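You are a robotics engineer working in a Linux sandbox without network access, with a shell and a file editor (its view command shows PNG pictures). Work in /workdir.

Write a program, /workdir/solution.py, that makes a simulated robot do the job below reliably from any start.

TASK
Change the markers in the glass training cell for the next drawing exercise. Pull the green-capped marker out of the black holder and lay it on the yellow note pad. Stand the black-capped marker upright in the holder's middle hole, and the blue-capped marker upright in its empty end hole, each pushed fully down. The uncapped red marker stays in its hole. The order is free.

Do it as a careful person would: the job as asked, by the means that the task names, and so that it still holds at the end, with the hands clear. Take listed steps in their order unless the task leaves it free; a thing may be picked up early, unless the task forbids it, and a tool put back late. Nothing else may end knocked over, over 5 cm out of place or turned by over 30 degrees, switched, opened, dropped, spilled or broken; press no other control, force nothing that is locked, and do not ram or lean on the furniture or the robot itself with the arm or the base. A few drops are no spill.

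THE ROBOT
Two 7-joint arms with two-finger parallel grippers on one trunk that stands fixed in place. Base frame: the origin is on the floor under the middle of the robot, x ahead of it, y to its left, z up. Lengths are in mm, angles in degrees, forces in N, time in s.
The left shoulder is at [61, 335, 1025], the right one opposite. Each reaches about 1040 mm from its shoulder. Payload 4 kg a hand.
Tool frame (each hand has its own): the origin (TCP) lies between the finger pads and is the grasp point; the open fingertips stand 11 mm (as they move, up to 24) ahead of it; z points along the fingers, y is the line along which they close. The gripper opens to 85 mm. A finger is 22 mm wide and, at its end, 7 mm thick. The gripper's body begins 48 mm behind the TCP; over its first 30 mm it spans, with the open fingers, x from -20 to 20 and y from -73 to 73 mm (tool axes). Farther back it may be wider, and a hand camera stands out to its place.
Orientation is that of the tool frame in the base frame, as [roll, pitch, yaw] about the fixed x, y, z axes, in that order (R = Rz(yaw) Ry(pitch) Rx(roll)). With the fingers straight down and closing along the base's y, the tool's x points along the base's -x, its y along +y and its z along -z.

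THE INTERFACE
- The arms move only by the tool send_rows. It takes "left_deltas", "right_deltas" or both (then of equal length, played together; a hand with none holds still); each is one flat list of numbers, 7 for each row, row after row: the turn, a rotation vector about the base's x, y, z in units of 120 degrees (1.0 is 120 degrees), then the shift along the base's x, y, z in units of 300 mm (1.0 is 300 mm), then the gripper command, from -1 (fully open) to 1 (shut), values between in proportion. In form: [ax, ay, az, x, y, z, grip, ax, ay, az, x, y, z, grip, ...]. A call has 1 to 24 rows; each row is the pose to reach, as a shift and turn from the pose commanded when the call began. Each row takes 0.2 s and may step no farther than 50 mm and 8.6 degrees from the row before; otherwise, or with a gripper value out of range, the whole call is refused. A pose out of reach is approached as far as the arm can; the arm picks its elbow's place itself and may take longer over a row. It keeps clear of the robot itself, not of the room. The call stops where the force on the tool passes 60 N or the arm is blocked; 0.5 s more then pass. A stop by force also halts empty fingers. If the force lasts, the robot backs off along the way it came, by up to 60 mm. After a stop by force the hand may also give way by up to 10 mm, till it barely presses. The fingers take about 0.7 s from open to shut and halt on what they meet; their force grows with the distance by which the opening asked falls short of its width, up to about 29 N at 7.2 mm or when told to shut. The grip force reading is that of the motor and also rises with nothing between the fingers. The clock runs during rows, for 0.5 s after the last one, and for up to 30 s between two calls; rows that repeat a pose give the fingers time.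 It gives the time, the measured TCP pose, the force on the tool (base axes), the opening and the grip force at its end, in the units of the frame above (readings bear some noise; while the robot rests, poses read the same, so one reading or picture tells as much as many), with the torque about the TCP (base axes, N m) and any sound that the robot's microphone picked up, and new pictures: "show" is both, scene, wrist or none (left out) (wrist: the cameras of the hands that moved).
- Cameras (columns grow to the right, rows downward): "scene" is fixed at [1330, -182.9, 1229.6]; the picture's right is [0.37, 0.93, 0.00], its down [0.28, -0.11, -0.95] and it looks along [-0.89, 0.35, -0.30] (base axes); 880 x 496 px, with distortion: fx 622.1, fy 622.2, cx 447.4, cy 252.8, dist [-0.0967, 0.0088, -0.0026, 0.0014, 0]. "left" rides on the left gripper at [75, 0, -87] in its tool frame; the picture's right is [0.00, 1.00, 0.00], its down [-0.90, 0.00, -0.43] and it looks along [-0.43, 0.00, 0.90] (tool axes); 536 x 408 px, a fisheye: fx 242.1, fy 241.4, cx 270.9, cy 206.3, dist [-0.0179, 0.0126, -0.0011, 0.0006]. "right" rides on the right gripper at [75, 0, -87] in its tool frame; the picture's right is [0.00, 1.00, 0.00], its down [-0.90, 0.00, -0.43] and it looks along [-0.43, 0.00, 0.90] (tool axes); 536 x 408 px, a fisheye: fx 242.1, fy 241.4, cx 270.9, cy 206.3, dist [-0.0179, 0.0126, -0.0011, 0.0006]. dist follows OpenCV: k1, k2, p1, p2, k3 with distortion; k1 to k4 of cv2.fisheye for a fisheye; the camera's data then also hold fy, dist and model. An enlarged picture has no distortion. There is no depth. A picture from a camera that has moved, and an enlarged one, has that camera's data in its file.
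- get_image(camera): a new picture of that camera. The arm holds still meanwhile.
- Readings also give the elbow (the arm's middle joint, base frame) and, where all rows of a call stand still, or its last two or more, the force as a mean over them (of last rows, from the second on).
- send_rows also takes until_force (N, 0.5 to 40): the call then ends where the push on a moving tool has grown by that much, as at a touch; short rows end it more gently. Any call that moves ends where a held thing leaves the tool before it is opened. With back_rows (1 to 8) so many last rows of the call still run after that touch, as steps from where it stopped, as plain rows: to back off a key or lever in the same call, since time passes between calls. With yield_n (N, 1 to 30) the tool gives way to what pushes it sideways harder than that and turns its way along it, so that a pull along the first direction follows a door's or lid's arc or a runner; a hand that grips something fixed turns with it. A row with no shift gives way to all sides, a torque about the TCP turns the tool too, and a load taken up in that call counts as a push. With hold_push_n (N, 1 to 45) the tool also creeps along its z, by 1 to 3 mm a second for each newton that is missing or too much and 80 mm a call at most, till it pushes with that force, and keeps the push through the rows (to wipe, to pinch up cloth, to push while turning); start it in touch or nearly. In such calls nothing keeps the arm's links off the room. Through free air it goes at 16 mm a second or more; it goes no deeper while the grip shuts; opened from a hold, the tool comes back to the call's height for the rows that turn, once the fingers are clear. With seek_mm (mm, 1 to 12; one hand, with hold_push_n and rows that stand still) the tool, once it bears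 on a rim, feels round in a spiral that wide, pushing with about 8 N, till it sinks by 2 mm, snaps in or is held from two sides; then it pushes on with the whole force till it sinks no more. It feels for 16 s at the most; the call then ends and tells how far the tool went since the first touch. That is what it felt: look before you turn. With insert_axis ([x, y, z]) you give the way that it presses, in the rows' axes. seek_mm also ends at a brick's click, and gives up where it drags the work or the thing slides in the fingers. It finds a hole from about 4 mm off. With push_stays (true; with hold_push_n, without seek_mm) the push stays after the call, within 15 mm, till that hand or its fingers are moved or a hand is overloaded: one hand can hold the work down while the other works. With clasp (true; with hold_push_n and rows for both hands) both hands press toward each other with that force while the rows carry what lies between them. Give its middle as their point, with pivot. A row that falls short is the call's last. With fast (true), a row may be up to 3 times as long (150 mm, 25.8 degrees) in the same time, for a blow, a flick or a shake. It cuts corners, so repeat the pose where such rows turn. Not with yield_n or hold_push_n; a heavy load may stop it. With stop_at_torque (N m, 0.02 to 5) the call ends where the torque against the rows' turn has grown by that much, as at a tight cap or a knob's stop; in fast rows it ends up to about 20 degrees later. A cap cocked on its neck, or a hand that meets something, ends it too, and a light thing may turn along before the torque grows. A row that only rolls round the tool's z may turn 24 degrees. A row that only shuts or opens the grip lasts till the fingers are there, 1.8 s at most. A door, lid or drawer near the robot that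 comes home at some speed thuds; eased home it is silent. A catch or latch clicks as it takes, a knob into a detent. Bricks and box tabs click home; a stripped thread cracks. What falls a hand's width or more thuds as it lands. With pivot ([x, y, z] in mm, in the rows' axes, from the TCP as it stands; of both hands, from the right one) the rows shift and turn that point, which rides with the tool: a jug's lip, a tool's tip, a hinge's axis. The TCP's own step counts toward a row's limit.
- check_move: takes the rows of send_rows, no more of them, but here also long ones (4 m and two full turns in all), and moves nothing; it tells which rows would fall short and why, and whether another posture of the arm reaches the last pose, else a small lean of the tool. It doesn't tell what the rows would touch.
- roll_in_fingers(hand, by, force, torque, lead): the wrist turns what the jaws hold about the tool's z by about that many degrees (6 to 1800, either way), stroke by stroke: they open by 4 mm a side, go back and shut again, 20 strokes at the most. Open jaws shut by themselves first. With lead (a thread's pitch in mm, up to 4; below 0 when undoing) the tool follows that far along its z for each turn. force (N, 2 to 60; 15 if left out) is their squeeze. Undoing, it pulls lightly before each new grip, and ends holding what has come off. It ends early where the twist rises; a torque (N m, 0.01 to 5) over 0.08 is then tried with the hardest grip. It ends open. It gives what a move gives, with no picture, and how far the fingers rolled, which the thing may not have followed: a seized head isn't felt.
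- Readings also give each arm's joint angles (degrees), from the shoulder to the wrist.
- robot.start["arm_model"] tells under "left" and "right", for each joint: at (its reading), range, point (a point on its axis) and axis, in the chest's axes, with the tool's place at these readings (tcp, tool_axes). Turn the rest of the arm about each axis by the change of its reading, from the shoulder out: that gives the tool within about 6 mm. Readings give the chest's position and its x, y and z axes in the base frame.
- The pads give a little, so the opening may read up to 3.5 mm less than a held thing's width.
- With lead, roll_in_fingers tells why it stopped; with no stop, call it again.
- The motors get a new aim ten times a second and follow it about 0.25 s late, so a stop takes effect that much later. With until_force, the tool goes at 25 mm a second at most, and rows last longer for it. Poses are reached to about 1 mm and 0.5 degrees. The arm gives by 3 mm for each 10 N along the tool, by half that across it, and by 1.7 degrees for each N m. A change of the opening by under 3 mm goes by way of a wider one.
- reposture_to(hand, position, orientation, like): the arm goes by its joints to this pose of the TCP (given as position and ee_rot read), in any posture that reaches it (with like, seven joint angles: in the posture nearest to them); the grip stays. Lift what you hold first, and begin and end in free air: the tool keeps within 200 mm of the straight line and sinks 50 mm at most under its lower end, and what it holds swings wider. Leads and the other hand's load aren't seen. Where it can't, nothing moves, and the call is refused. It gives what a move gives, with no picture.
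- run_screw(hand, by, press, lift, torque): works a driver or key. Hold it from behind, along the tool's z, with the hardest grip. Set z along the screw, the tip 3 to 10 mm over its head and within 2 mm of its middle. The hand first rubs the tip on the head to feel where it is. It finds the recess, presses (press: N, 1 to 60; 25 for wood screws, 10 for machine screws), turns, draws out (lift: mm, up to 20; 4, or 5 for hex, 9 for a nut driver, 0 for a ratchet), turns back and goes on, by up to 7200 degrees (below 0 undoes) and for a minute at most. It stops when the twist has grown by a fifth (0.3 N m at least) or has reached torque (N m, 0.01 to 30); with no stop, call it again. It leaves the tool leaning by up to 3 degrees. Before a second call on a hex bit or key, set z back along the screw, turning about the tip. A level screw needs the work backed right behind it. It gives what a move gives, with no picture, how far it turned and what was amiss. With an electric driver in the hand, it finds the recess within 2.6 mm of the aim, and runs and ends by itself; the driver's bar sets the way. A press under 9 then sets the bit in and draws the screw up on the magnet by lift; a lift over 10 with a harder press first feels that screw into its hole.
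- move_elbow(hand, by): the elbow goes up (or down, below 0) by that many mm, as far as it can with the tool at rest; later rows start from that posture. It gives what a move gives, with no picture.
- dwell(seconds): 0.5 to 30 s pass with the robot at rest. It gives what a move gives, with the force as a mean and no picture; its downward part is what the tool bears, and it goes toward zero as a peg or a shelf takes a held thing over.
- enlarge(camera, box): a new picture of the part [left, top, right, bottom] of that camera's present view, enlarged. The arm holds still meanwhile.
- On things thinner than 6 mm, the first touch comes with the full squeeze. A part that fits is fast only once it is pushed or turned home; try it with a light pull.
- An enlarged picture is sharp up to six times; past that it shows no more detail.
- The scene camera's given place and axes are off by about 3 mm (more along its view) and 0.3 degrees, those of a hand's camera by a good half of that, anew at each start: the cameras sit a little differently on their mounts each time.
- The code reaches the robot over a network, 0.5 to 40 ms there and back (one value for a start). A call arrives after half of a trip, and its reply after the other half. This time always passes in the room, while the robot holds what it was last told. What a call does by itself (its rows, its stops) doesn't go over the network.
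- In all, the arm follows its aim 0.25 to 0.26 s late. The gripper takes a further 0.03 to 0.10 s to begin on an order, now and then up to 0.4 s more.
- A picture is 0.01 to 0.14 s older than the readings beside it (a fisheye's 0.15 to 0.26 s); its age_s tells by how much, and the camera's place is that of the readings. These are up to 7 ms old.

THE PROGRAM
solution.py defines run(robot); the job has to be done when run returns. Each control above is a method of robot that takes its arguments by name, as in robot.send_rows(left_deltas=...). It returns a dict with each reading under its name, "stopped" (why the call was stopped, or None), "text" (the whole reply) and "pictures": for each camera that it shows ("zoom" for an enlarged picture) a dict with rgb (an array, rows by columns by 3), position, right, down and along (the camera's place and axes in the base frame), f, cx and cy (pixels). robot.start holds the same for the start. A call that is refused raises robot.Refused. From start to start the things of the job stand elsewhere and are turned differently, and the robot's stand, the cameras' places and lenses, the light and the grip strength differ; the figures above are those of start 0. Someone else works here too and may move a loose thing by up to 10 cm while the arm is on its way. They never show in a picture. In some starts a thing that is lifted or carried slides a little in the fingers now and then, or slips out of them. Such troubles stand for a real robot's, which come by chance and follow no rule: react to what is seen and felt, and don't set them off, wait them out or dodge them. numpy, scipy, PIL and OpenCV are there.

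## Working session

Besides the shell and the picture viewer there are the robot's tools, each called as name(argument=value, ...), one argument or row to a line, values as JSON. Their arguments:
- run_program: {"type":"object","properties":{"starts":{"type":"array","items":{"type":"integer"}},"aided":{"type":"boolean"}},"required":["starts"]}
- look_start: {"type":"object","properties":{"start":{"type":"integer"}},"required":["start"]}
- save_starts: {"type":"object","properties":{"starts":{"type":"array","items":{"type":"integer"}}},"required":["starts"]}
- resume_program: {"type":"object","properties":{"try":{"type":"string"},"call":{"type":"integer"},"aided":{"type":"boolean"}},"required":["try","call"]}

Start 0 reads:
clock: 0.0
left_position: [366.3, 277.7, 1191.4]
left_ee_rot: [-179.9, 0.2, 179.9]
left_contact_force: [-0.6, 0.6, -0.3]
left_ft_torque: [-0.02, -0.01, -0.03]
left_grip_width: 85.3
left_grasp_force: 0.1
left_joint angles: [12.0, 0.0, 2.6, 79.9, -0.1, 99.9, 170.7]
left_elbow: [64.9, 334.0, 1443.7]
right_position: [455.7, -61.5, 1157.1]
right_ee_rot: [-180.0, 0.0, 179.9]
right_contact_force: [0.5, 0.5, 0.3]
right_ft_torque: [-0.02, -0.01, 0.03]
right_grip_width: 85.2
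right_grasp_force: 0.1
right_joint angles: [26.9, 24.4, -13.2, 55.6, 5.5, 100.5, 142.0]
right_elbow: [216.0, -255.6, 1410.2]
chest position: [-0.1, -0.1, 1024.9]
chest axes: [[1.0, -0.0004, 0.0], [0.0004, 1.0, 0.0], [0.0, 0.0, 1.0]]
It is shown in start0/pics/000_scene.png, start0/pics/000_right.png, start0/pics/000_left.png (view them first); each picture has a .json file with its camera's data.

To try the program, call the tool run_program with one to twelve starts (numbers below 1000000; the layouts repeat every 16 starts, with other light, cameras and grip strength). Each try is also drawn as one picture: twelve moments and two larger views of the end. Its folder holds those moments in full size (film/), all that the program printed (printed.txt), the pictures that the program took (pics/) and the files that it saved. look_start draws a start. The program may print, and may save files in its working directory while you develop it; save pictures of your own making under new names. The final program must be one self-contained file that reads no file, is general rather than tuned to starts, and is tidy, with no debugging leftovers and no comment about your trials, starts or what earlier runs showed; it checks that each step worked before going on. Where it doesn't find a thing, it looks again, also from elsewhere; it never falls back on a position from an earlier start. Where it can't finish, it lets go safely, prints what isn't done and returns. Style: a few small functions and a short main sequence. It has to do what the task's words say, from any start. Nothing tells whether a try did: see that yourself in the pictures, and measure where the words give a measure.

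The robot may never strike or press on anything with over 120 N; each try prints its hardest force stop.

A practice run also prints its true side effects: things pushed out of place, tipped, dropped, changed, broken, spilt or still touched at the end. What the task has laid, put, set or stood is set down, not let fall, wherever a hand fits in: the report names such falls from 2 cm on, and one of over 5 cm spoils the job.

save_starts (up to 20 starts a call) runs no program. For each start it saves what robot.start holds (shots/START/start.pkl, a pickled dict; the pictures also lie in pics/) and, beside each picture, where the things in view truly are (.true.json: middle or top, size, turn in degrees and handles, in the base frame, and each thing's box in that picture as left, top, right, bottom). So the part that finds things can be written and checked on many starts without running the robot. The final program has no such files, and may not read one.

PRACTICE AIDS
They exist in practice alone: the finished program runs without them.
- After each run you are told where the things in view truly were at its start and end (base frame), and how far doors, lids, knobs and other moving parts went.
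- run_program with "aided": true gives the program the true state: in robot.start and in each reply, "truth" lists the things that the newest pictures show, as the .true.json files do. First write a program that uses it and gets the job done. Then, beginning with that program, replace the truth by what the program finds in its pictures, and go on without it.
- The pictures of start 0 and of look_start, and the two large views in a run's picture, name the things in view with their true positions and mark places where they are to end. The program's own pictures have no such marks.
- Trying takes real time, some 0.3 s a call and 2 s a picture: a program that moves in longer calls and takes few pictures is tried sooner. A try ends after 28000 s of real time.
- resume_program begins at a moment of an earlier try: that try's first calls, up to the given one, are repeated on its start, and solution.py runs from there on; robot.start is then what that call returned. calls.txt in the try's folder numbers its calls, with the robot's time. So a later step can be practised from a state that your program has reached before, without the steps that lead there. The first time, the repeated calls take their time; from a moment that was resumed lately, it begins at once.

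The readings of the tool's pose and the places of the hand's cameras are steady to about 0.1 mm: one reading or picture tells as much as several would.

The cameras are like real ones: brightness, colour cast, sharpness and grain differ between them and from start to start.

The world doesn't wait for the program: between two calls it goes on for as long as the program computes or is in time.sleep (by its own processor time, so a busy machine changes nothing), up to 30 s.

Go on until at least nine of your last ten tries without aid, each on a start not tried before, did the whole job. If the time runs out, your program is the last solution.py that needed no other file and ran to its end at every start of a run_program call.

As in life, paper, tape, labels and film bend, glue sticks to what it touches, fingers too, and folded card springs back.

```bash
cd /workdir; ls -laR . | head -50; cat start0/pics/*.json; nproc; free -g
```

```text
.:
total 16
drwxr-xr-x  4 agent agent 4096 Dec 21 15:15 .
drwxr-xr-x 22 root  root  4096 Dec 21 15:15 ..
drwxr-xr-x  2 agent agent 4096 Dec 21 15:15 pics
drwxr-xr-x  3 agent agent 4096 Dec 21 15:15 start0

./pics:
total 8
drwxr-xr-x 2 agent agent 4096 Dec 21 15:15 .
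drwxr-xr-x 4 agent agent 4096 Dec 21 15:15 ..

./start0:
total 12
drwxr-xr-x 3 agent agent 4096 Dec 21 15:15 .
drwxr-xr-x 4 agent agent 4096 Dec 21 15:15 ..
drwxr-xr-x 2 agent agent 4096 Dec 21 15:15 pics

./start0/pics:
total 1104
drwxr-xr-x 2 agent agent   4096 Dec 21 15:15 .
drwxr-xr-x 3 agent agent   4096 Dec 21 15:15 ..
-rw-r--r-- 1 agent agent    269 Jan  1  1970 000_left.json
-rw-r--r-- 1 agent agent 291850 Jan  1  1970 000_left.png
-rw-r--r-- 1 agent agent    272 Jan  1  1970 000_right.json
-rw-r--r-- 1 agent agent 293050 Jan  1  1970 000_right.png
-rw-r--r-- 1 agent agent    276 Jan  1  1970 000_scene.json
-rw-r--r-- 1 agent agent 517311 Jan  1  1970 000_scene.png
{"position": [291.2, 278.0, 1277.7], "right": [0.0002, 1.0, -0.0018], "down": [0.901, 0.0005, 0.4338], "along": [0.4338, -0.0018, -0.901], "f": 242.1, "cx": 270.9, "cy": 206.3, "fy": 241.4, "dist": [-0.0179, 0.0126, -0.0011, 0.0006], "model": "fisheye", "age_s": 0.219}{"position": [380.0, -61.2, 1245.4], "right": [0.0004, 1.0, -0.0001], "down": [0.9019, -0.0004, 0.4319], "along": [0.4319, -0.0003, -0.9019], "f": 242.1, "cx": 270.9, "cy": 206.3, "fy": 241.4, "dist": [-0.0179, 0.0126, -0.0011, 0.0006], "model": "fisheye", "age_s": 0.233}{"position": [1330.0, -182.9, 1229.6], "right": [0.3667, 0.9303, 0.0], "down": [0.2808, -0.1107, -0.9534], "along": [-0.8869, 0.3496, -0.3018], "f": 622.1, "cx": 447.4, "cy": 252.8, "fy": 622.2, "dist": [-0.0967, 0.0088, -0.0026, 0.0014, 0], "model": "radial", "age_s": 0.087}2
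               total        used        free      shared  buff/cache   available
Mem:               3           0           3           0           0           3
Swap:              0           0           0
```

View /workdir/start0/pics/000_scene.png

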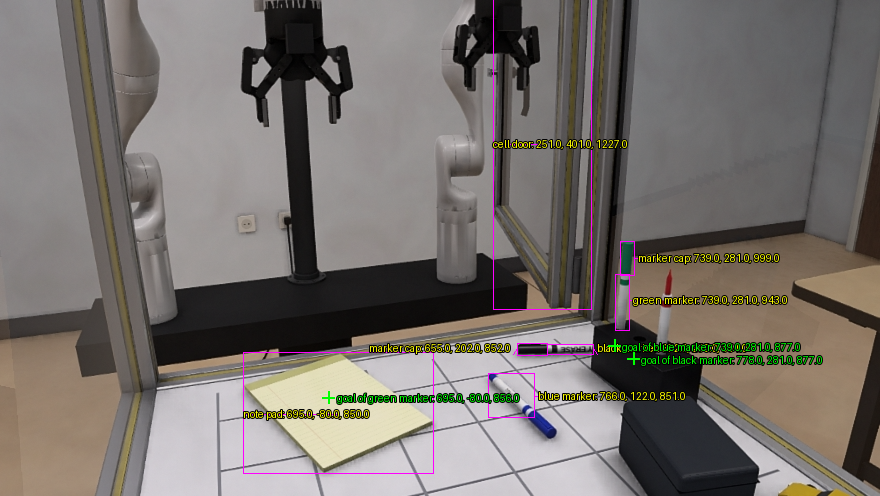

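View /workdir/start0/pics/000_right.png

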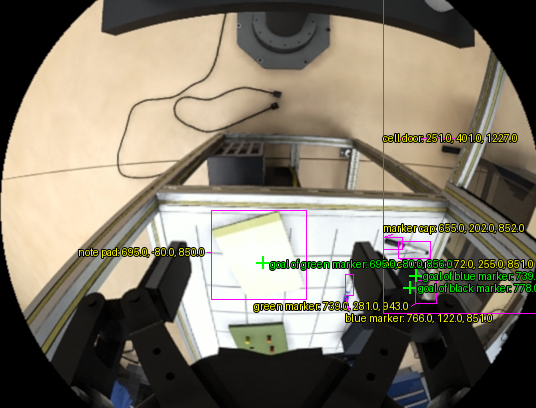

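View /workdir/start0/pics/000_left.png

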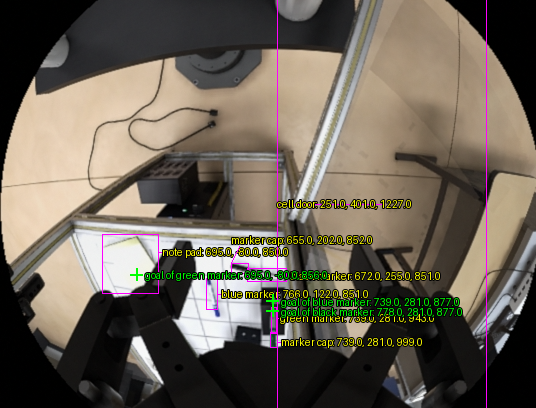

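save_starts(
  starts=[0,1,2,3,4,5,6,7,8,9,10,11,12,13,14,15],
)

```text
shots/0: start.pkl, pics/000_scene.true.json, pics/000_right.true.json, pics/000_left.true.json
shots/1: start.pkl, pics/000_scene.true.json, pics/000_right.true.json, pics/000_left.true.json
shots/2: start.pkl, pics/000_scene.true.json, pics/000_right.true.json, pics/000_left.true.json
shots/3: start.pkl, pics/000_scene.true.json, pics/000_right.true.json, pics/000_left.true.json
shots/4: start.pkl, pics/000_scene.true.json, pics/000_right.true.json, pics/000_left.true.json
shots/5: start.pkl, pics/000_scene.true.json, pics/000_right.true.json, pics/000_left.true.json
shots/6: start.pkl, pics/000_scene.true.json, pics/000_right.true.json, pics/000_left.true.json
shots/7: start.pkl, pics/000_scene.true.json, pics/000_right.true.json, pics/000_left.true.json
shots/8: start.pkl, pics/000_scene.true.json, pics/000_right.true.json, pics/000_left.true.json
shots/9: start.pkl, pics/000_scene.true.json, pics/000_right.true.json, pics/000_left.true.json
shots/10: start.pkl, pics/000_scene.true.json, pics/000_right.true.json, pics/000_left.true.json
shots/11: start.pkl, pics/000_scene.true.json, pics/000_right.true.json, pics/000_left.true.json
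shots/12: start.pkl, pics/000_scene.true.json, pics/000_right.true.json, pics/000_left.true.json
shots/13: start.pkl, pics/000_scene.true.json, pics/000_right.true.json, pics/000_left.true.json
shots/14: start.pkl, pics/000_scene.true.json, pics/000_right.true.json, pics/000_left.true.json
shots/15: start.pkl, pics/000_scene.true.json, pics/000_right.true.json, pics/000_left.true.json
```

```bash
cd /workdir; ls -R shots/0; cat shots/0/pics/000_scene.true.json; echo; cat shots/0/pics/000_left.true.json; python3 -c "
import pickle
d=pickle.load(open('shots/0/start.pkl','rb'))
for k,v in d.items():
    if k=='pictures':
        for c,p in v.items(): print(c,{a:(b.shape if a=='rgb' else b) for a,b in p.items()})
    else: print(k,repr(v))
"; python3 -c "import cv2,scipy,sys,numpy;print(cv2.__version__,scipy.__version__,sys.version,numpy.__version__)"; pip list 2>/dev/null
```

```text
shots/0:
pics
start.pkl

shots/0/pics:
000_left.json
000_left.png
000_left.true.json
000_right.json
000_right.png
000_right.true.json
000_scene.json
000_scene.png
000_scene.true.json
{"time_s": 0.0, "things": [{"name": "green marker", "centre": [739.0, 281.0, 943.0], "size": [11.0, 11.0, 132.0], "yaw": 180.0, "tilt": 0, "foot_top_z": [877.0, 1009.0], "box": [615, 274, 629, 330]}, {"name": "note pad", "centre": [695.0, -80.0, 850.0], "size": [136.0, 203.0, 6.0], "yaw": 108.0, "tilt": 1, "foot_top_z": [845.0, 854.0], "box": [243, 352, 433, 473]}, {"name": "black marker", "centre": [672.0, 255.0, 851.0], "size": [11.0, 11.0, 132.0], "yaw": 159.0, "tilt": 89, "foot_top_z": [844.0, 858.0], "box": [547, 344, 593, 354]}, {"name": "black marker holder second hole", "top": [778.0, 281.0, 877.0], "size": [14.0, 14.0], "yaw": -179.0}, {"name": "blue marker", "centre": [766.0, 122.0, 851.0], "size": [11.0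, 11.0, 132.0], "yaw": -90.0, "tilt": 89, "foot_top_z": [843.0, 859.0], "box": [488, 373, 534, 417]}, {"name": "black marker holder third hole", "top": [739.0, 281.0, 877.0], "size": [14.0, 14.0], "yaw": -179.0}, {"name": "cell door", "centre": [251.0, 401.0, 1227.0], "moves": "turns", "axis": [0.0, 0.0, -1.0], "pivot": [552.0, 335.0, 1200.0], "now": 105.0, "shut_open": [0.0, 110.0], "box": [493, -18, 591, 309]}, {"name": "marker cap", "centre": [739.0, 281.0, 999.0], "size": [13.0, 13.0, 40.0], "yaw": 180.0, "tilt": 0, "foot_top_z": [979.0, 1019.0], "box": [620, 241, 634, 275]}, {"name": "marker cap", "centre": [655.0, 202.0, 852.0], "size": [13.0, 13.0, 40.0], "yaw": 159.0, "tilt": 89, "foot_top_z": [844.0, 860.0], "box": [517, 343, 547, 355]}]}
{"time_s": 0.0, "things": [{"name": "green marker", "centre": [739.0, 281.0, 943.0], "size": [11.0, 11.0, 132.0], "yaw": 180.0, "tilt": 0, "foot_top_z": [877.0, 1009.0], "box": [271, 307, 276, 333]}, {"name": "note pad", "centre": [695.0, -80.0, 850.0], "size": [136.0, 203.0, 6.0], "yaw": 108.0, "tilt": 1, "foot_top_z": [845.0, 854.0], "box": [102, 234, 158, 293]}, {"name": "black marker", "centre": [672.0, 255.0, 851.0], "size": [11.0, 11.0, 132.0], "yaw": 159.0, "tilt": 89, "foot_top_z": [844.0, 858.0], "box": [247, 268, 286, 281]}, {"name": "black marker holder second hole", "top": [778.0, 281.0, 877.0], "size": [14.0, 14.0], "yaw": -179.0}, {"name": "blue marker", "centre": [766.0, 122.0, 851.0], "size": [11.0, 11.0, 132.0], "yaw": -90.0, "tilt": 89, "foot_top_z": [843.0, 859.0], "box": [206, 278, 217, 309]}, {"name": "black marker holder third hole", "top": [739.0, 281.0, 877.0], "size": [14.0, 14.0], "yaw": -179.0}, {"name": "cell door", "centre": [251.0, 401.0, 1227.0], "moves": "turns", "axis": [0.0, 0.0, -1.0], "pivot":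 [552.0, 335.0, 1200.0], "now": 105.0, "shut_open": [0.0, 110.0], "box": [277, -67, 486, 479]}, {"name": "marker cap", "centre": [739.0, 281.0, 999.0], "size": [13.0, 13.0, 40.0], "yaw": 180.0, "tilt": 0, "foot_top_z": [979.0, 1019.0], "box": [270, 332, 277, 347]}, {"name": "marker cap", "centre": [655.0, 202.0, 852.0], "size": [13.0, 13.0, 40.0], "yaw": 159.0, "tilt": 89, "foot_top_z": [844.0, 860.0], "box": [231, 263, 248, 273]}]}stopped None
text 'clock: 0.0\nleft_position: [366.3, 277.7, 1191.4]\nleft_ee_rot: [-179.9, 0.2, 179.9]\nleft_contact_force: [-0.6, 0.6, -0.3]\nleft_ft_torque: [-0.02, -0.01, -0.03]\nleft_grip_width: 85.3\nleft_grasp_force: 0.1\nleft_joint angles: [12.0, 0.0, 2.6, 79.9, -0.1, 99.9, 170.7]\nleft_elbow: [64.9, 334.0, 1443.7]\nright_position: [455.7, -61.5, 1157.1]\nright_ee_rot: [-180.0, 0.0, 179.9]\nright_contact_force: [0.5, 0.5, 0.3]\nright_ft_torque: [-0.02, -0.01, 0.03]\nright_grip_width: 85.2\nright_grasp_force: 0.1\nright_joint angles: [26.9, 24.4, -13.2, 55.6, 5.5, 100.5, 142.0]\nright_elbow: [216.0, -255.6, 1410.2]\nchest position: [-0.1, -0.1, 1024.9]\nchest axes: [[1.0, -0.0004, 0.0], [0.0004, 1.0, 0.0], [0.0, 0.0, 1.0]]'
clock 0.0
left_position [366.3, 277.7, 1191.4]
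left_ee_rot [-179.9, 0.2, 179.9]
left_contact_force [-0.6, 0.6, -0.3]
left_ft_torque [-0.02, -0.01, -0.03]
left_grip_width 85.3
left_grasp_force 0.1
left_joint angles [12.0, 0.0, 2.6, 79.9, -0.1, 99.9, 170.7]
left_elbow [64.9, 334.0, 1443.7]
right_position [455.7, -61.5, 1157.1]
right_ee_rot [-180.0, 0.0, 179.9]
right_contact_force [0.5, 0.5, 0.3]
right_ft_torque [-0.02, -0.01, 0.03]
right_grip_width 85.2
right_grasp_force 0.1
right_joint angles [26.9, 24.4, -13.2, 55.6, 5.5, 100.5, 142.0]
right_elbow [216.0, -255.6, 1410.2]
chest position [-0.1, -0.1, 1024.9]
chest axes [[1.0, -0.0004, 0.0], [0.0004, 1.0, 0.0], [0.0, 0.0, 1.0]]
scene {'position': array([1330. , -182.9, 1229.6]), 'right': array([0.3667, 0.9303, 0.    ]), 'down': array([ 0.2808, -0.1107, -0.9534]), 'along': array([-0.8869,  0.3496, -0.3018]), 'f': 622.1, 'cx': 447.4, 'cy': 252.8, 'fy': 622.2, 'dist': array([-0.0967,  0.0088, -0.0026,  0.0014,  0.    ]), 'model': 'radial', 'age_s': 0.087, 'rgb': (496, 880, 3)}
right {'position': array([ 380. ,  -61.2, 1245.4]), 'right': array([ 4.e-04,  1.e+00, -1.e-04]), 'down': array([ 9.019e-01, -4.000e-04,  4.319e-01]), 'along': array([ 4.319e-01, -3.000e-04, -9.019e-01]), 'f': 242.1, 'cx': 270.9, 'cy': 206.3, 'fy': 241.4, 'dist': array([-0.0179,  0.0126, -0.0011,  0.0006]), 'model': 'fisheye', 'age_s': 0.233, 'rgb': (408, 536, 3)}
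left {'position': array([ 291.2,  278. , 1277.7]), 'right': array([ 2.0e-04,  1.0e+00, -1.8e-03]), 'down': array([9.010e-01, 5.000e-04, 4.338e-01]), 'along': array([ 0.4338, -0.0018, -0.901 ]), 'f': 242.1, 'cx': 270.9, 'cy': 206.3, 'fy': 241.4, 'dist': array([-0.0179,  0.0126, -0.0011,  0.0006]), 'model': 'fisheye', 'age_s': 0.219, 'rgb': (408, 536, 3)}
arm_model {'left': {'at': [11.99, 0.0, 2.63, 79.89, -0.06, 99.94, 170.66], 'range': [[-175.0, 175.0], [-126.0, 126.0], [-175.0, 175.0], [2.0, 145.0], [-175.0, 175.0], [-117.0, 117.0], [-175.0, 175.0]], 'point': [[60.0, 330.0, -128.4], [61.1, 335.3, 0.0], [62.4, 341.5, 210.4], [61.4, 335.2, 420.8], [262.8, 295.5, 457.4], [365.7, 278.4, 476.0], [366.1, 278.0, 308.5]], 'axis': [[0.0, 0.0, -1.0], [0.2078, 0.9782, 0.0], [0.0, 0.0, 1.0], [0.1627, 0.9867, 0.0], [0.9714, -0.1602, 0.1756], [0.1629, 0.9866, -0.0011], [0.0027, -0.0015, -1.0]], 'slides': [False, False, False, False, False, False, False], 'tcp': [366.5, 277.7, 166.5], 'tool_axes': [[-1.0, 0.0005, -0.0027], [0.0005, 1.0, -0.0015], [0.0027, -0.0015, -1.0]]}, 'right': {'at': [26.93, 24.35, -13.16, 55.64, 5.48, 100.48, 142.01], 'range': [[-175.0, 175.0], [-126.0, 126.0], [-175.0, 175.0], [2.0, 145.0], [-175.0, 175.0], [-117.0, 117.0], [-175.0, 175.0]], 'point': [[60.0, -330.0, -128.4], [62.4, -334.8, 0.0], [142.7, -301.2, 191.7], [216.0, -257.0, 383.9], [373.6, -126.0, 422.6], [455.7, -61.8, 441.9], [455.6, -61.6, 274.5]], 'axis': [[0.0, 0.0, 1.0], [-0.4529, 0.8916, 0.0], [-0.3677, -0.1868, -0.911], [-0.6259, 0.7742, 0.0939], [-0.7753, -0.6046, -0.1827], [-0.615, 0.7885, 0.0], [-0.0006, -0.0004, 1.0]], 'slides': [False, False, False, False, False, False, False], 'tcp': [455.7, -61.5, 132.4], 'tool_axes': [[-1.0, 0.0007, -0.0006], [0.0007, 1.0, 0.0004], [0.0006, 0.0004, -1.0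]]}}
4.12.0 1.16.1 3.13.15 (main, Aug  5 2026, 12:25:43) [GCC 15.3.0] 2.3.5
```

```bash
cd /workdir; cat > show.py <<'E'
import json,pickle,numpy as np
for s in range(16):
    d=pickle.load(open(f'shots/{s}/start.pkl','rb'))
    print('==',s,d['left_position'],d['right_position'],d['left_ee_rot'],d['right_ee_rot'],d['chest position'],d['chest axes'][0],d['pictures']['scene']['position'])
    seen=[]
    for c in ('scene','left','right'):
        for t in json.load(open(f'shots/{s}/pics/000_{c}.true.json'))['things']:
            t.pop('box',None)
            if t not in seen: seen.append(t)
    for t in seen: print('   ',t['name'],t.get('centre',t.get('top')),t.get('size'),t.get('yaw'),t.get('tilt'),t.get('foot_top_z'),t.get('pivot',''),t.get('now',''))
E
python3 show.py
python3 -c "
import pickle,numpy as np
from PIL import Image
for k in range(4):
    ims=[pickle.load(open(f'shots/{s}/start.pkl','rb'))['pictures']['scene']['rgb'] for s in range(4*k,4*k+4)]
    Image.fromarray(np.vstack([np.hstack(ims[:2]),np.hstack(ims[2:])])).save(f'pics/m{k}.png')
"
```

```text
== 0 [366.3, 277.7, 1191.4] [455.7, -61.5, 1157.1] [-179.9, 0.2, 179.9] [-180.0, 0.0, 179.9] [-0.1, -0.1, 1024.9] [1.0, -0.0004, 0.0] [1330.  -182.9 1229.6]
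    green marker [739.0, 281.0, 943.0] [11.0, 11.0, 132.0] 180.0 0 [877.0, 1009.0]  
    note pad [695.0, -80.0, 850.0] [136.0, 203.0, 6.0] 108.0 1 [845.0, 854.0]  
    black marker [672.0, 255.0, 851.0] [11.0, 11.0, 132.0] 159.0 89 [844.0, 858.0]  
    black marker holder second hole [778.0, 281.0, 877.0] [14.0, 14.0] -179.0 None None  
    blue marker [766.0, 122.0, 851.0] [11.0, 11.0, 132.0] -90.0 89 [843.0, 859.0]  
    black marker holder third hole [739.0, 281.0, 877.0] [14.0, 14.0] -179.0 None None  
    cell door [251.0, 401.0, 1227.0] None None None None [552.0, 335.0, 1200.0] 105.0
    marker cap [739.0, 281.0, 999.0] [13.0, 13.0, 40.0] 180.0 0 [979.0, 1019.0]  
    marker cap [655.0, 202.0, 852.0] [13.0, 13.0, 40.0] 159.0 89 [844.0, 860.0]  
== 1 [250.8, 280.4, 1099.1] [376.1, -10.0, 1077.0] [-180.0, 0.0, -180.0] [180.0, 0.0, 179.9] [-0.0, -0.0, 1024.9] [1.0, -0.0004, 0.0] [ 256.5 -595.2 1316.9]
    green marker [689.0, 331.0, 943.0] [11.0, 11.0, 132.0] 180.0 0 [877.0, 1009.0]  
    note pad [637.0, -30.0, 850.0] [136.0, 203.0, 6.0] 137.0 1 [845.0, 854.0]  
    black marker [622.0, 305.0, 851.0] [11.0, 11.0, 132.0] 159.0 89 [844.0, 858.0]  
    black marker holder second hole [728.0, 332.0, 877.0] [14.0, 14.0] -179.0 None None  
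    blue marker [716.0, 172.0, 851.0] [11.0, 11.0, 132.0] -90.0 89 [843.0, 859.0]  
    black marker holder third hole [689.0, 331.0, 877.0] [14.0, 14.0] -179.0 None None  
    cell door [201.0, 451.0, 1227.0] None None None None [502.0, 385.0, 1200.0] 105.0
    marker cap [605.0, 252.0, 852.0] [13.0, 13.0, 40.0] 159.0 89 [844.0, 860.0]  
    cell door handle [-65.0, 568.0, 1170.0] None None None None [-69.0, 549.0, 1200.0] 0.0
== 2 [276.1, 255.6, 1141.5] [373.5, -335.4, 1129.2] [180.0, 0.0, -180.0] [180.0, 0.0, -180.0] [0.0, 0.0, 1024.7] [1.0, 0.0, 0.0] [1352.8 -193.7 1243.5]
    green marker [689.0, 281.0, 943.0] [11.0, 11.0, 132.0] -180.0 0 [877.0, 1009.0]  
    note pad [709.0, -132.0, 848.0] [136.0, 203.0, 6.0] 129.0 0 [845.0, 851.0]  
    black marker [622.0, 256.0, 851.0] [11.0, 11.0, 132.0] 159.0 89 [844.0, 858.0]  
    black marker holder second hole [728.0, 282.0, 877.0] [14.0, 14.0] -179.0 None None  
    blue marker [716.0, 122.0, 851.0] [11.0, 11.0, 132.0] -90.0 89 [843.0, 859.0]  
    black marker holder third hole [689.0, 281.0, 877.0] [14.0, 14.0] -179.0 None None  
    cell door [201.0, 401.0, 1227.0] None None None None [502.0, 335.0, 1200.0] 105.0
    cell door handle [-65.0, 518.0, 1170.0] None None None None [-69.0, 499.0, 1200.0] 0.0
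    marker cap [689.0, 281.0, 999.0] [13.0, 13.0, 40.0] -180.0 0 [979.0, 1019.0]  
    marker cap [605.0, 202.0, 852.0] [13.0, 13.0, 40.0] 159.0 89 [844.0, 860.0]  
== 3 [417.0, 349.0, 1162.8] [376.0, 14.3, 1121.5] [180.0, 0.1, -180.0] [-180.0, 0.0, 179.9] [0.1, 0.0, 1024.8] [1.0, -0.0004, 0.0] [1343.7   13.3 1149.9]
    green marker [739.0, 381.0, 943.0] [11.0, 11.0, 132.0] 180.0 0 [877.0, 1009.0]  
    note pad [667.0, 35.0, 850.0] [136.0, 203.0, 6.0] 75.0 1 [845.0, 855.0]  
    black marker [672.0, 355.0, 851.0] [11.0, 11.0, 132.0] 159.0 89 [844.0, 858.0]  
    blue marker [766.0, 222.0, 851.0] [11.0, 11.0, 132.0] -90.0 89 [843.0, 859.0]  
    black marker holder third hole [739.0, 381.0, 877.0] [14.0, 14.0] -179.0 None None  
    cell door [251.0, 501.0, 1227.0] None None None None [552.0, 435.0, 1200.0] 105.0
    marker cap [739.0, 381.0, 999.0] [13.0, 13.0, 40.0] 180.0 0 [979.0, 1019.0]  
    marker cap [655.0, 302.0, 852.0] [13.0, 13.0, 40.0] 159.0 89 [844.0, 860.0]  
== 4 [357.6, 289.2, 1175.7] [375.3, -24.1, 1105.8] [180.0, 0.1, 179.9] [-180.0, 0.0, 179.9] [-0.0, 0.2, 1024.9] [1.0, -0.0004, 0.0] [ 316.8 -573.4 1278.7]
    green marker [739.0, 331.0, 943.0] [11.0, 11.0, 132.0] 180.0 0 [877.0, 1009.0]  
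    note pad [624.0, -21.0, 850.0] [136.0, 203.0, 6.0] 19.0 1 [845.0, 855.0]  
    black marker [672.0, 305.0, 851.0] [11.0, 11.0, 132.0] 159.0 89 [844.0, 858.0]  
    black marker holder second hole [778.0, 331.0, 877.0] [14.0, 14.0] -179.0 None None  
    blue marker [766.0, 172.0, 851.0] [11.0, 11.0, 132.0] -90.0 89 [843.0, 859.0]  
    black marker holder third hole [739.0, 331.0, 877.0] [14.0, 14.0] -179.0 None None  
    cell door [251.0, 451.0, 1227.0] None None None None [552.0, 385.0, 1200.0] 105.0
    marker cap [739.0, 331.0, 999.0] [13.0, 13.0, 40.0] 180.0 0 [979.0, 1019.0]  
    marker cap [655.0, 252.0, 852.0] [13.0, 13.0, 40.0] 159.0 89 [844.0, 860.0]  
== 5 [270.8, 261.2, 1175.4] [376.1, -7.9, 1110.8] [-180.0, 0.0, 180.0] [180.0, 0.0, -180.0] [-0.1, -0.1, 1024.9] [1.0, -0.0004, 0.0] [1335.6  196.4 1230. ]
    green marker [739.0, 331.0, 943.0] [11.0, 11.0, 132.0] 180.0 0 [877.0, 1009.0]  
    note pad [648.0, -39.0, 850.0] [136.0, 203.0, 6.0] 56.0 1 [845.0, 855.0]  
    black marker [672.0, 305.0, 851.0] [11.0, 11.0, 132.0] 159.0 89 [844.0, 858.0]  
    black marker holder second hole [778.0, 331.0, 877.0] [14.0, 14.0] -179.0 None None  
    blue marker [766.0, 172.0, 851.0] [11.0, 11.0, 132.0] -90.0 89 [843.0, 859.0]  
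    black marker holder third hole [739.0, 331.0, 877.0] [14.0, 14.0] -179.0 None None  
    cell door [251.0, 451.0, 1227.0] None None None None [552.0, 385.0, 1200.0] 105.0
== 6 [307.8, 216.2, 1112.2] [366.2, -86.5, 1151.1] [-180.0, 0.0, 180.0] [-180.0, 0.0, 180.0] [0.1, -0.0, 1025.0] [1.0, -0.0004, 0.0] [ 276.7 -692.1 1244.4]
    green marker [739.0, 281.0, 943.0] [11.0, 11.0, 132.0] 180.0 0 [877.0, 1009.0]  
    note pad [655.0, -132.0, 850.0] [136.0, 203.0, 6.0] -121.0 1 [845.0, 855.0]  
    black marker [672.0, 255.0, 851.0] [11.0, 11.0, 132.0] 159.0 89 [844.0, 858.0]  
    black marker holder second hole [778.0, 281.0, 877.0] [14.0, 14.0] -179.0 None None  
    blue marker [766.0, 122.0, 851.0] [11.0, 11.0, 132.0] -90.0 89 [843.0, 859.0]  
    black marker holder third hole [739.0, 281.0, 877.0] [14.0, 14.0] -179.0 None None  
    cell door [251.0, 401.0, 1227.0] None None None None [552.0, 335.0, 1200.0] 105.0
    marker cap [655.0, 202.0, 852.0] [13.0, 13.0, 40.0] 159.0 89 [844.0, 860.0]  
    cell door handle [-15.0, 518.0, 1170.0] None None None None [-19.0, 499.0, 1200.0] 0.0
== 7 [279.6, 251.5, 1168.9] [373.7, -335.5, 1129.2] [-180.0, 0.0, 180.0] [180.0, 0.0, 180.0] [0.1, 0.0, 1024.8] [1.0, 0.0, 0.0] [1360.2   39.1 1174.7]
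    green marker [689.0, 281.0, 943.0] [11.0, 11.0, 132.0] -180.0 0 [877.0, 1009.0]  
    note pad [598.0, -81.0, 850.0] [136.0, 203.0, 6.0] 118.0 1 [845.0, 855.0]  
    black marker [622.0, 256.0, 851.0] [11.0, 11.0, 132.0] 159.0 89 [844.0, 858.0]  
    black marker holder second hole [728.0, 282.0, 877.0] [14.0, 14.0] -179.0 None None  
    blue marker [716.0, 122.0, 851.0] [11.0, 11.0, 132.0] -90.0 89 [843.0, 859.0]  
    black marker holder third hole [689.0, 281.0, 877.0] [14.0, 14.0] -179.0 None None  
    cell door [201.0, 401.0, 1227.0] None None None None [502.0, 335.0, 1200.0] 105.0
    cell door handle [-65.0, 518.0, 1170.0] None None None None [-69.0, 499.0, 1200.0] 0.0
    marker cap [689.0, 281.0, 999.0] [13.0, 13.0, 40.0] -180.0 0 [979.0, 1019.0]  
== 8 [278.3, 253.3, 1096.9] [374.7, -32.2, 1126.5] [-180.0, 0.0, 180.0] [-180.0, 0.0, -180.0] [-0.2, -0.1, 1024.8] [1.0, -0.0004, 0.0] [ 188.4 -645.  1150.6]
    green marker [739.0, 281.0, 943.0] [11.0, 11.0, 132.0] 180.0 0 [877.0, 1009.0]  
    note pad [783.0, -95.0, 848.0] [136.0, 203.0, 6.0] -171.0 0 [845.0, 851.0]  
    black marker [672.0, 255.0, 851.0] [11.0, 11.0, 132.0] 159.0 89 [844.0, 858.0]  
    black marker holder second hole [778.0, 281.0, 877.0] [14.0, 14.0] -179.0 None None  
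    blue marker [766.0, 122.0, 851.0] [11.0, 11.0, 132.0] -90.0 89 [843.0, 859.0]  
    black marker holder third hole [739.0, 281.0, 877.0] [14.0, 14.0] -179.0 None None  
    cell door [251.0, 401.0, 1227.0] None None None None [552.0, 335.0, 1200.0] 105.0
== 9 [280.9, 250.1, 1131.1] [368.0, -78.8, 1170.2] [-180.0, 0.0, 180.0] [180.0, 0.0, 180.0] [-0.2, 0.0, 1024.5] [1.0, -0.0004, 0.0] [ 220.7 -600.6 1317.6]
    green marker [739.0, 281.0, 943.0] [11.0, 11.0, 132.0] 180.0 0 [877.0, 1009.0]  
    note pad [632.0, -90.0, 850.0] [136.0, 203.0, 6.0] 103.0 1 [845.0, 855.0]  
    black marker [672.0, 255.0, 851.0] [11.0, 11.0, 132.0] 159.0 89 [844.0, 858.0]  
    black marker holder second hole [778.0, 281.0, 877.0] [14.0, 14.0] -179.0 None None  
    blue marker [766.0, 122.0, 851.0] [11.0, 11.0, 132.0] -90.0 89 [843.0, 859.0]  
    black marker holder third hole [739.0, 281.0, 877.0] [14.0, 14.0] -179.0 None None  
    cell door [251.0, 401.0, 1227.0] None None None None [552.0, 335.0, 1200.0] 105.0
== 10 [371.5, -59.2, 1152.3] [342.9, -421.7, 1184.9] [180.0, 0.0, -180.0] [180.0, 0.0, 180.0] [-0.0, 0.1, 1024.8] [1.0, 0.0, 0.0] [ 821.5 -970.6 1205.9]
    green marker [686.0, -288.0, 943.0] [11.0, 11.0, 132.0] 135.0 0 [877.0, 1009.0]  
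    note pad [427.0, -479.0, 850.0] [136.0, 203.0, 6.0] 73.0 1 [845.0, 854.0]  
    black marker [621.0, -259.0, 851.0] [11.0, 11.0, 132.0] 114.0 89 [844.0, 858.0]  
    black marker holder second hole [714.0, -315.0, 877.0] [14.0, 14.0] 136.0 None None  
    blue marker [593.0, -420.0, 851.0] [11.0, 11.0, 132.0] -135.0 89 [843.0, 859.0]  
    black marker holder third hole [686.0, -288.0, 877.0] [14.0, 14.0] 136.0 None None  
    cell door [426.0, 141.0, 1227.0] None None None None [592.0, -118.0, 1200.0] 105.0
    marker cap [686.0, -288.0, 999.0] [13.0, 13.0, 40.0] 135.0 0 [979.0, 1019.0]  
    marker cap [571.0, -285.0, 852.0] [13.0, 13.0, 40.0] 114.0 89 [844.0, 860.0]  
    marker cap [634.0, -458.0, 852.0] [13.0, 13.0, 40.0] -135.0 89 [843.0, 861.0]  
== 11 [367.4, 276.2, 1204.6] [454.8, -67.7, 1076.7] [-180.0, 0.0, 180.0] [180.0, 0.0, -180.0] [-0.1, 0.0, 1024.6] [1.0, -0.0004, 0.0] [1320.6  -83.  1317.7]
    green marker [739.0, 281.0, 943.0] [11.0, 11.0, 132.0] 180.0 0 [877.0, 1009.0]  
    note pad [764.0, 19.0, 848.0] [136.0, 203.0, 6.0] 90.0 0 [845.0, 851.0]  
    black marker [672.0, 255.0, 851.0] [11.0, 11.0, 132.0] 159.0 89 [844.0, 858.0]  
    blue marker [766.0, 122.0, 851.0] [11.0, 11.0, 132.0] -90.0 89 [843.0, 859.0]  
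    black marker holder third hole [739.0, 281.0, 877.0] [14.0, 14.0] -179.0 None None  
    cell door [251.0, 401.0, 1227.0] None None None None [552.0, 335.0, 1200.0] 105.0
    marker cap [655.0, 202.0, 852.0] [13.0, 13.0, 40.0] 159.0 89 [844.0, 860.0]  
    marker cap [739.0, 281.0, 999.0] [13.0, 13.0, 40.0] 180.0 0 [979.0, 1019.0]  
== 12 [353.8, 293.5, 1105.9] [375.0, -29.5, 1132.2] [180.0, 0.1, 179.9] [-180.0, 0.0, 179.9] [-0.1, 0.0, 1024.9] [1.0, -0.0004, 0.0] [1299.8  163.  1241.1]
    green marker [689.0, 331.0, 943.0] [11.0, 11.0, 132.0] 180.0 0 [877.0, 1009.0]  
    note pad [627.0, 8.0, 850.0] [136.0, 203.0, 6.0] 142.0 1 [845.0, 854.0]  
    black marker [622.0, 305.0, 851.0] [11.0, 11.0, 132.0] 159.0 89 [844.0, 858.0]  
    black marker holder second hole [728.0, 332.0, 877.0] [14.0, 14.0] -179.0 None None  
    blue marker [716.0, 172.0, 851.0] [11.0, 11.0, 132.0] -90.0 89 [843.0, 859.0]  
    black marker holder third hole [689.0, 331.0, 877.0] [14.0, 14.0] -179.0 None None  
    cell door [201.0, 451.0, 1227.0] None None None None [502.0, 385.0, 1200.0] 105.0
    marker cap [689.0, 331.0, 999.0] [13.0, 13.0, 40.0] 180.0 0 [979.0, 1019.0]  
    marker cap [605.0, 252.0, 852.0] [13.0, 13.0, 40.0] 159.0 89 [844.0, 860.0]  
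    marker cap [702.0, 376.0, 852.0] [13.0, 13.0, 40.0] 89.0 90 [844.0, 859.0]  
    red marker [766.0, 332.0, 943.0] [11.0, 11.0, 132.0] 180.0 0 [877.0, 1009.0]  
== 13 [402.3, 365.2, 1115.2] [376.1, -5.7, 1076.9] [-180.0, 0.0, 179.9] [180.0, 0.0, 180.0] [0.0, -0.0, 1024.8] [1.0, -0.0004, 0.0] [1370.2  186.8 1205.4]
    green marker [739.0, 381.0, 943.0] [11.0, 11.0, 132.0] 180.0 0 [877.0, 1009.0]  
    note pad [755.0, 18.0, 848.0] [136.0, 203.0, 6.0] -161.0 0 [845.0, 851.0]  
    black marker [672.0, 355.0, 851.0] [11.0, 11.0, 132.0] 159.0 89 [844.0, 858.0]  
    black marker holder second hole [778.0, 381.0, 877.0] [14.0, 14.0] -179.0 None None  
    blue marker [766.0, 222.0, 851.0] [11.0, 11.0, 132.0] -90.0 89 [843.0, 859.0]  
    black marker holder third hole [739.0, 381.0, 877.0] [14.0, 14.0] -179.0 None None  
    cell door [251.0, 501.0, 1227.0] None None None None [552.0, 435.0, 1200.0] 105.0
    marker cap [739.0, 381.0, 999.0] [13.0, 13.0, 40.0] 180.0 0 [979.0, 1019.0]  
    marker cap [655.0, 302.0, 852.0] [13.0, 13.0, 40.0] 159.0 89 [844.0, 860.0]  
    marker cap [752.0, 426.0, 852.0] [13.0, 13.0, 40.0] 89.0 90 [844.0, 859.0]  
== 14 [274.1, 257.6, 1122.7] [375.5, -20.9, 1077.1] [180.0, 0.0, 180.0] [180.0, 0.0, -180.0] [0.0, -0.0, 1024.5] [1.0, -0.0004, 0.0] [ 251.3 -601.8 1321.5]
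    green marker [689.0, 331.0, 943.0] [11.0, 11.0, 132.0] 180.0 0 [877.0, 1009.0]  
    note pad [683.0, -69.0, 848.0] [136.0, 203.0, 6.0] 43.0 0 [845.0, 851.0]  
    black marker [622.0, 305.0, 851.0] [11.0, 11.0, 132.0] 159.0 89 [844.0, 858.0]  
    black marker holder second hole [728.0, 332.0, 877.0] [14.0, 14.0] -179.0 None None  
    blue marker [716.0, 172.0, 851.0] [11.0, 11.0, 132.0] -90.0 89 [843.0, 859.0]  
    black marker holder third hole [689.0, 331.0, 877.0] [14.0, 14.0] -179.0 None None  
    cell door [201.0, 451.0, 1227.0] None None None None [502.0, 385.0, 1200.0] 105.0
    marker cap [605.0, 252.0, 852.0] [13.0, 13.0, 40.0] 159.0 89 [844.0, 860.0]  
    marker cap [689.0, 331.0, 999.0] [13.0, 13.0, 40.0] 180.0 0 [979.0, 1019.0]  
== 15 [296.5, 231.7, 1205.6] [373.8, -335.5, 1129.4] [-180.0, 0.0, -180.0] [-180.0, 0.1, -180.0] [-0.0, 0.2, 1024.8] [1.0, 0.0, 0.0] [1325.4  104.5 1301.8]
    green marker [689.0, 281.0, 943.0] [11.0, 11.0, 132.0] -180.0 0 [877.0, 1009.0]  
    note pad [601.0, -66.0, 850.0] [136.0, 203.0, 6.0] -111.0 1 [845.0, 855.0]  
    black marker [622.0, 256.0, 851.0] [11.0, 11.0, 132.0] 159.0 89 [844.0, 858.0]  
    black marker holder second hole [728.0, 282.0, 877.0] [14.0, 14.0] -179.0 None None  
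    blue marker [716.0, 122.0, 851.0] [11.0, 11.0, 132.0] -90.0 89 [843.0, 859.0]  
    black marker holder third hole [689.0, 281.0, 877.0] [14.0, 14.0] -179.0 None None  
    cell door [201.0, 401.0, 1227.0] None None None None [502.0, 335.0, 1200.0] 105.0
    marker cap [689.0, 281.0, 999.0] [13.0, 13.0, 40.0] -180.0 0 [979.0, 1019.0]  
```

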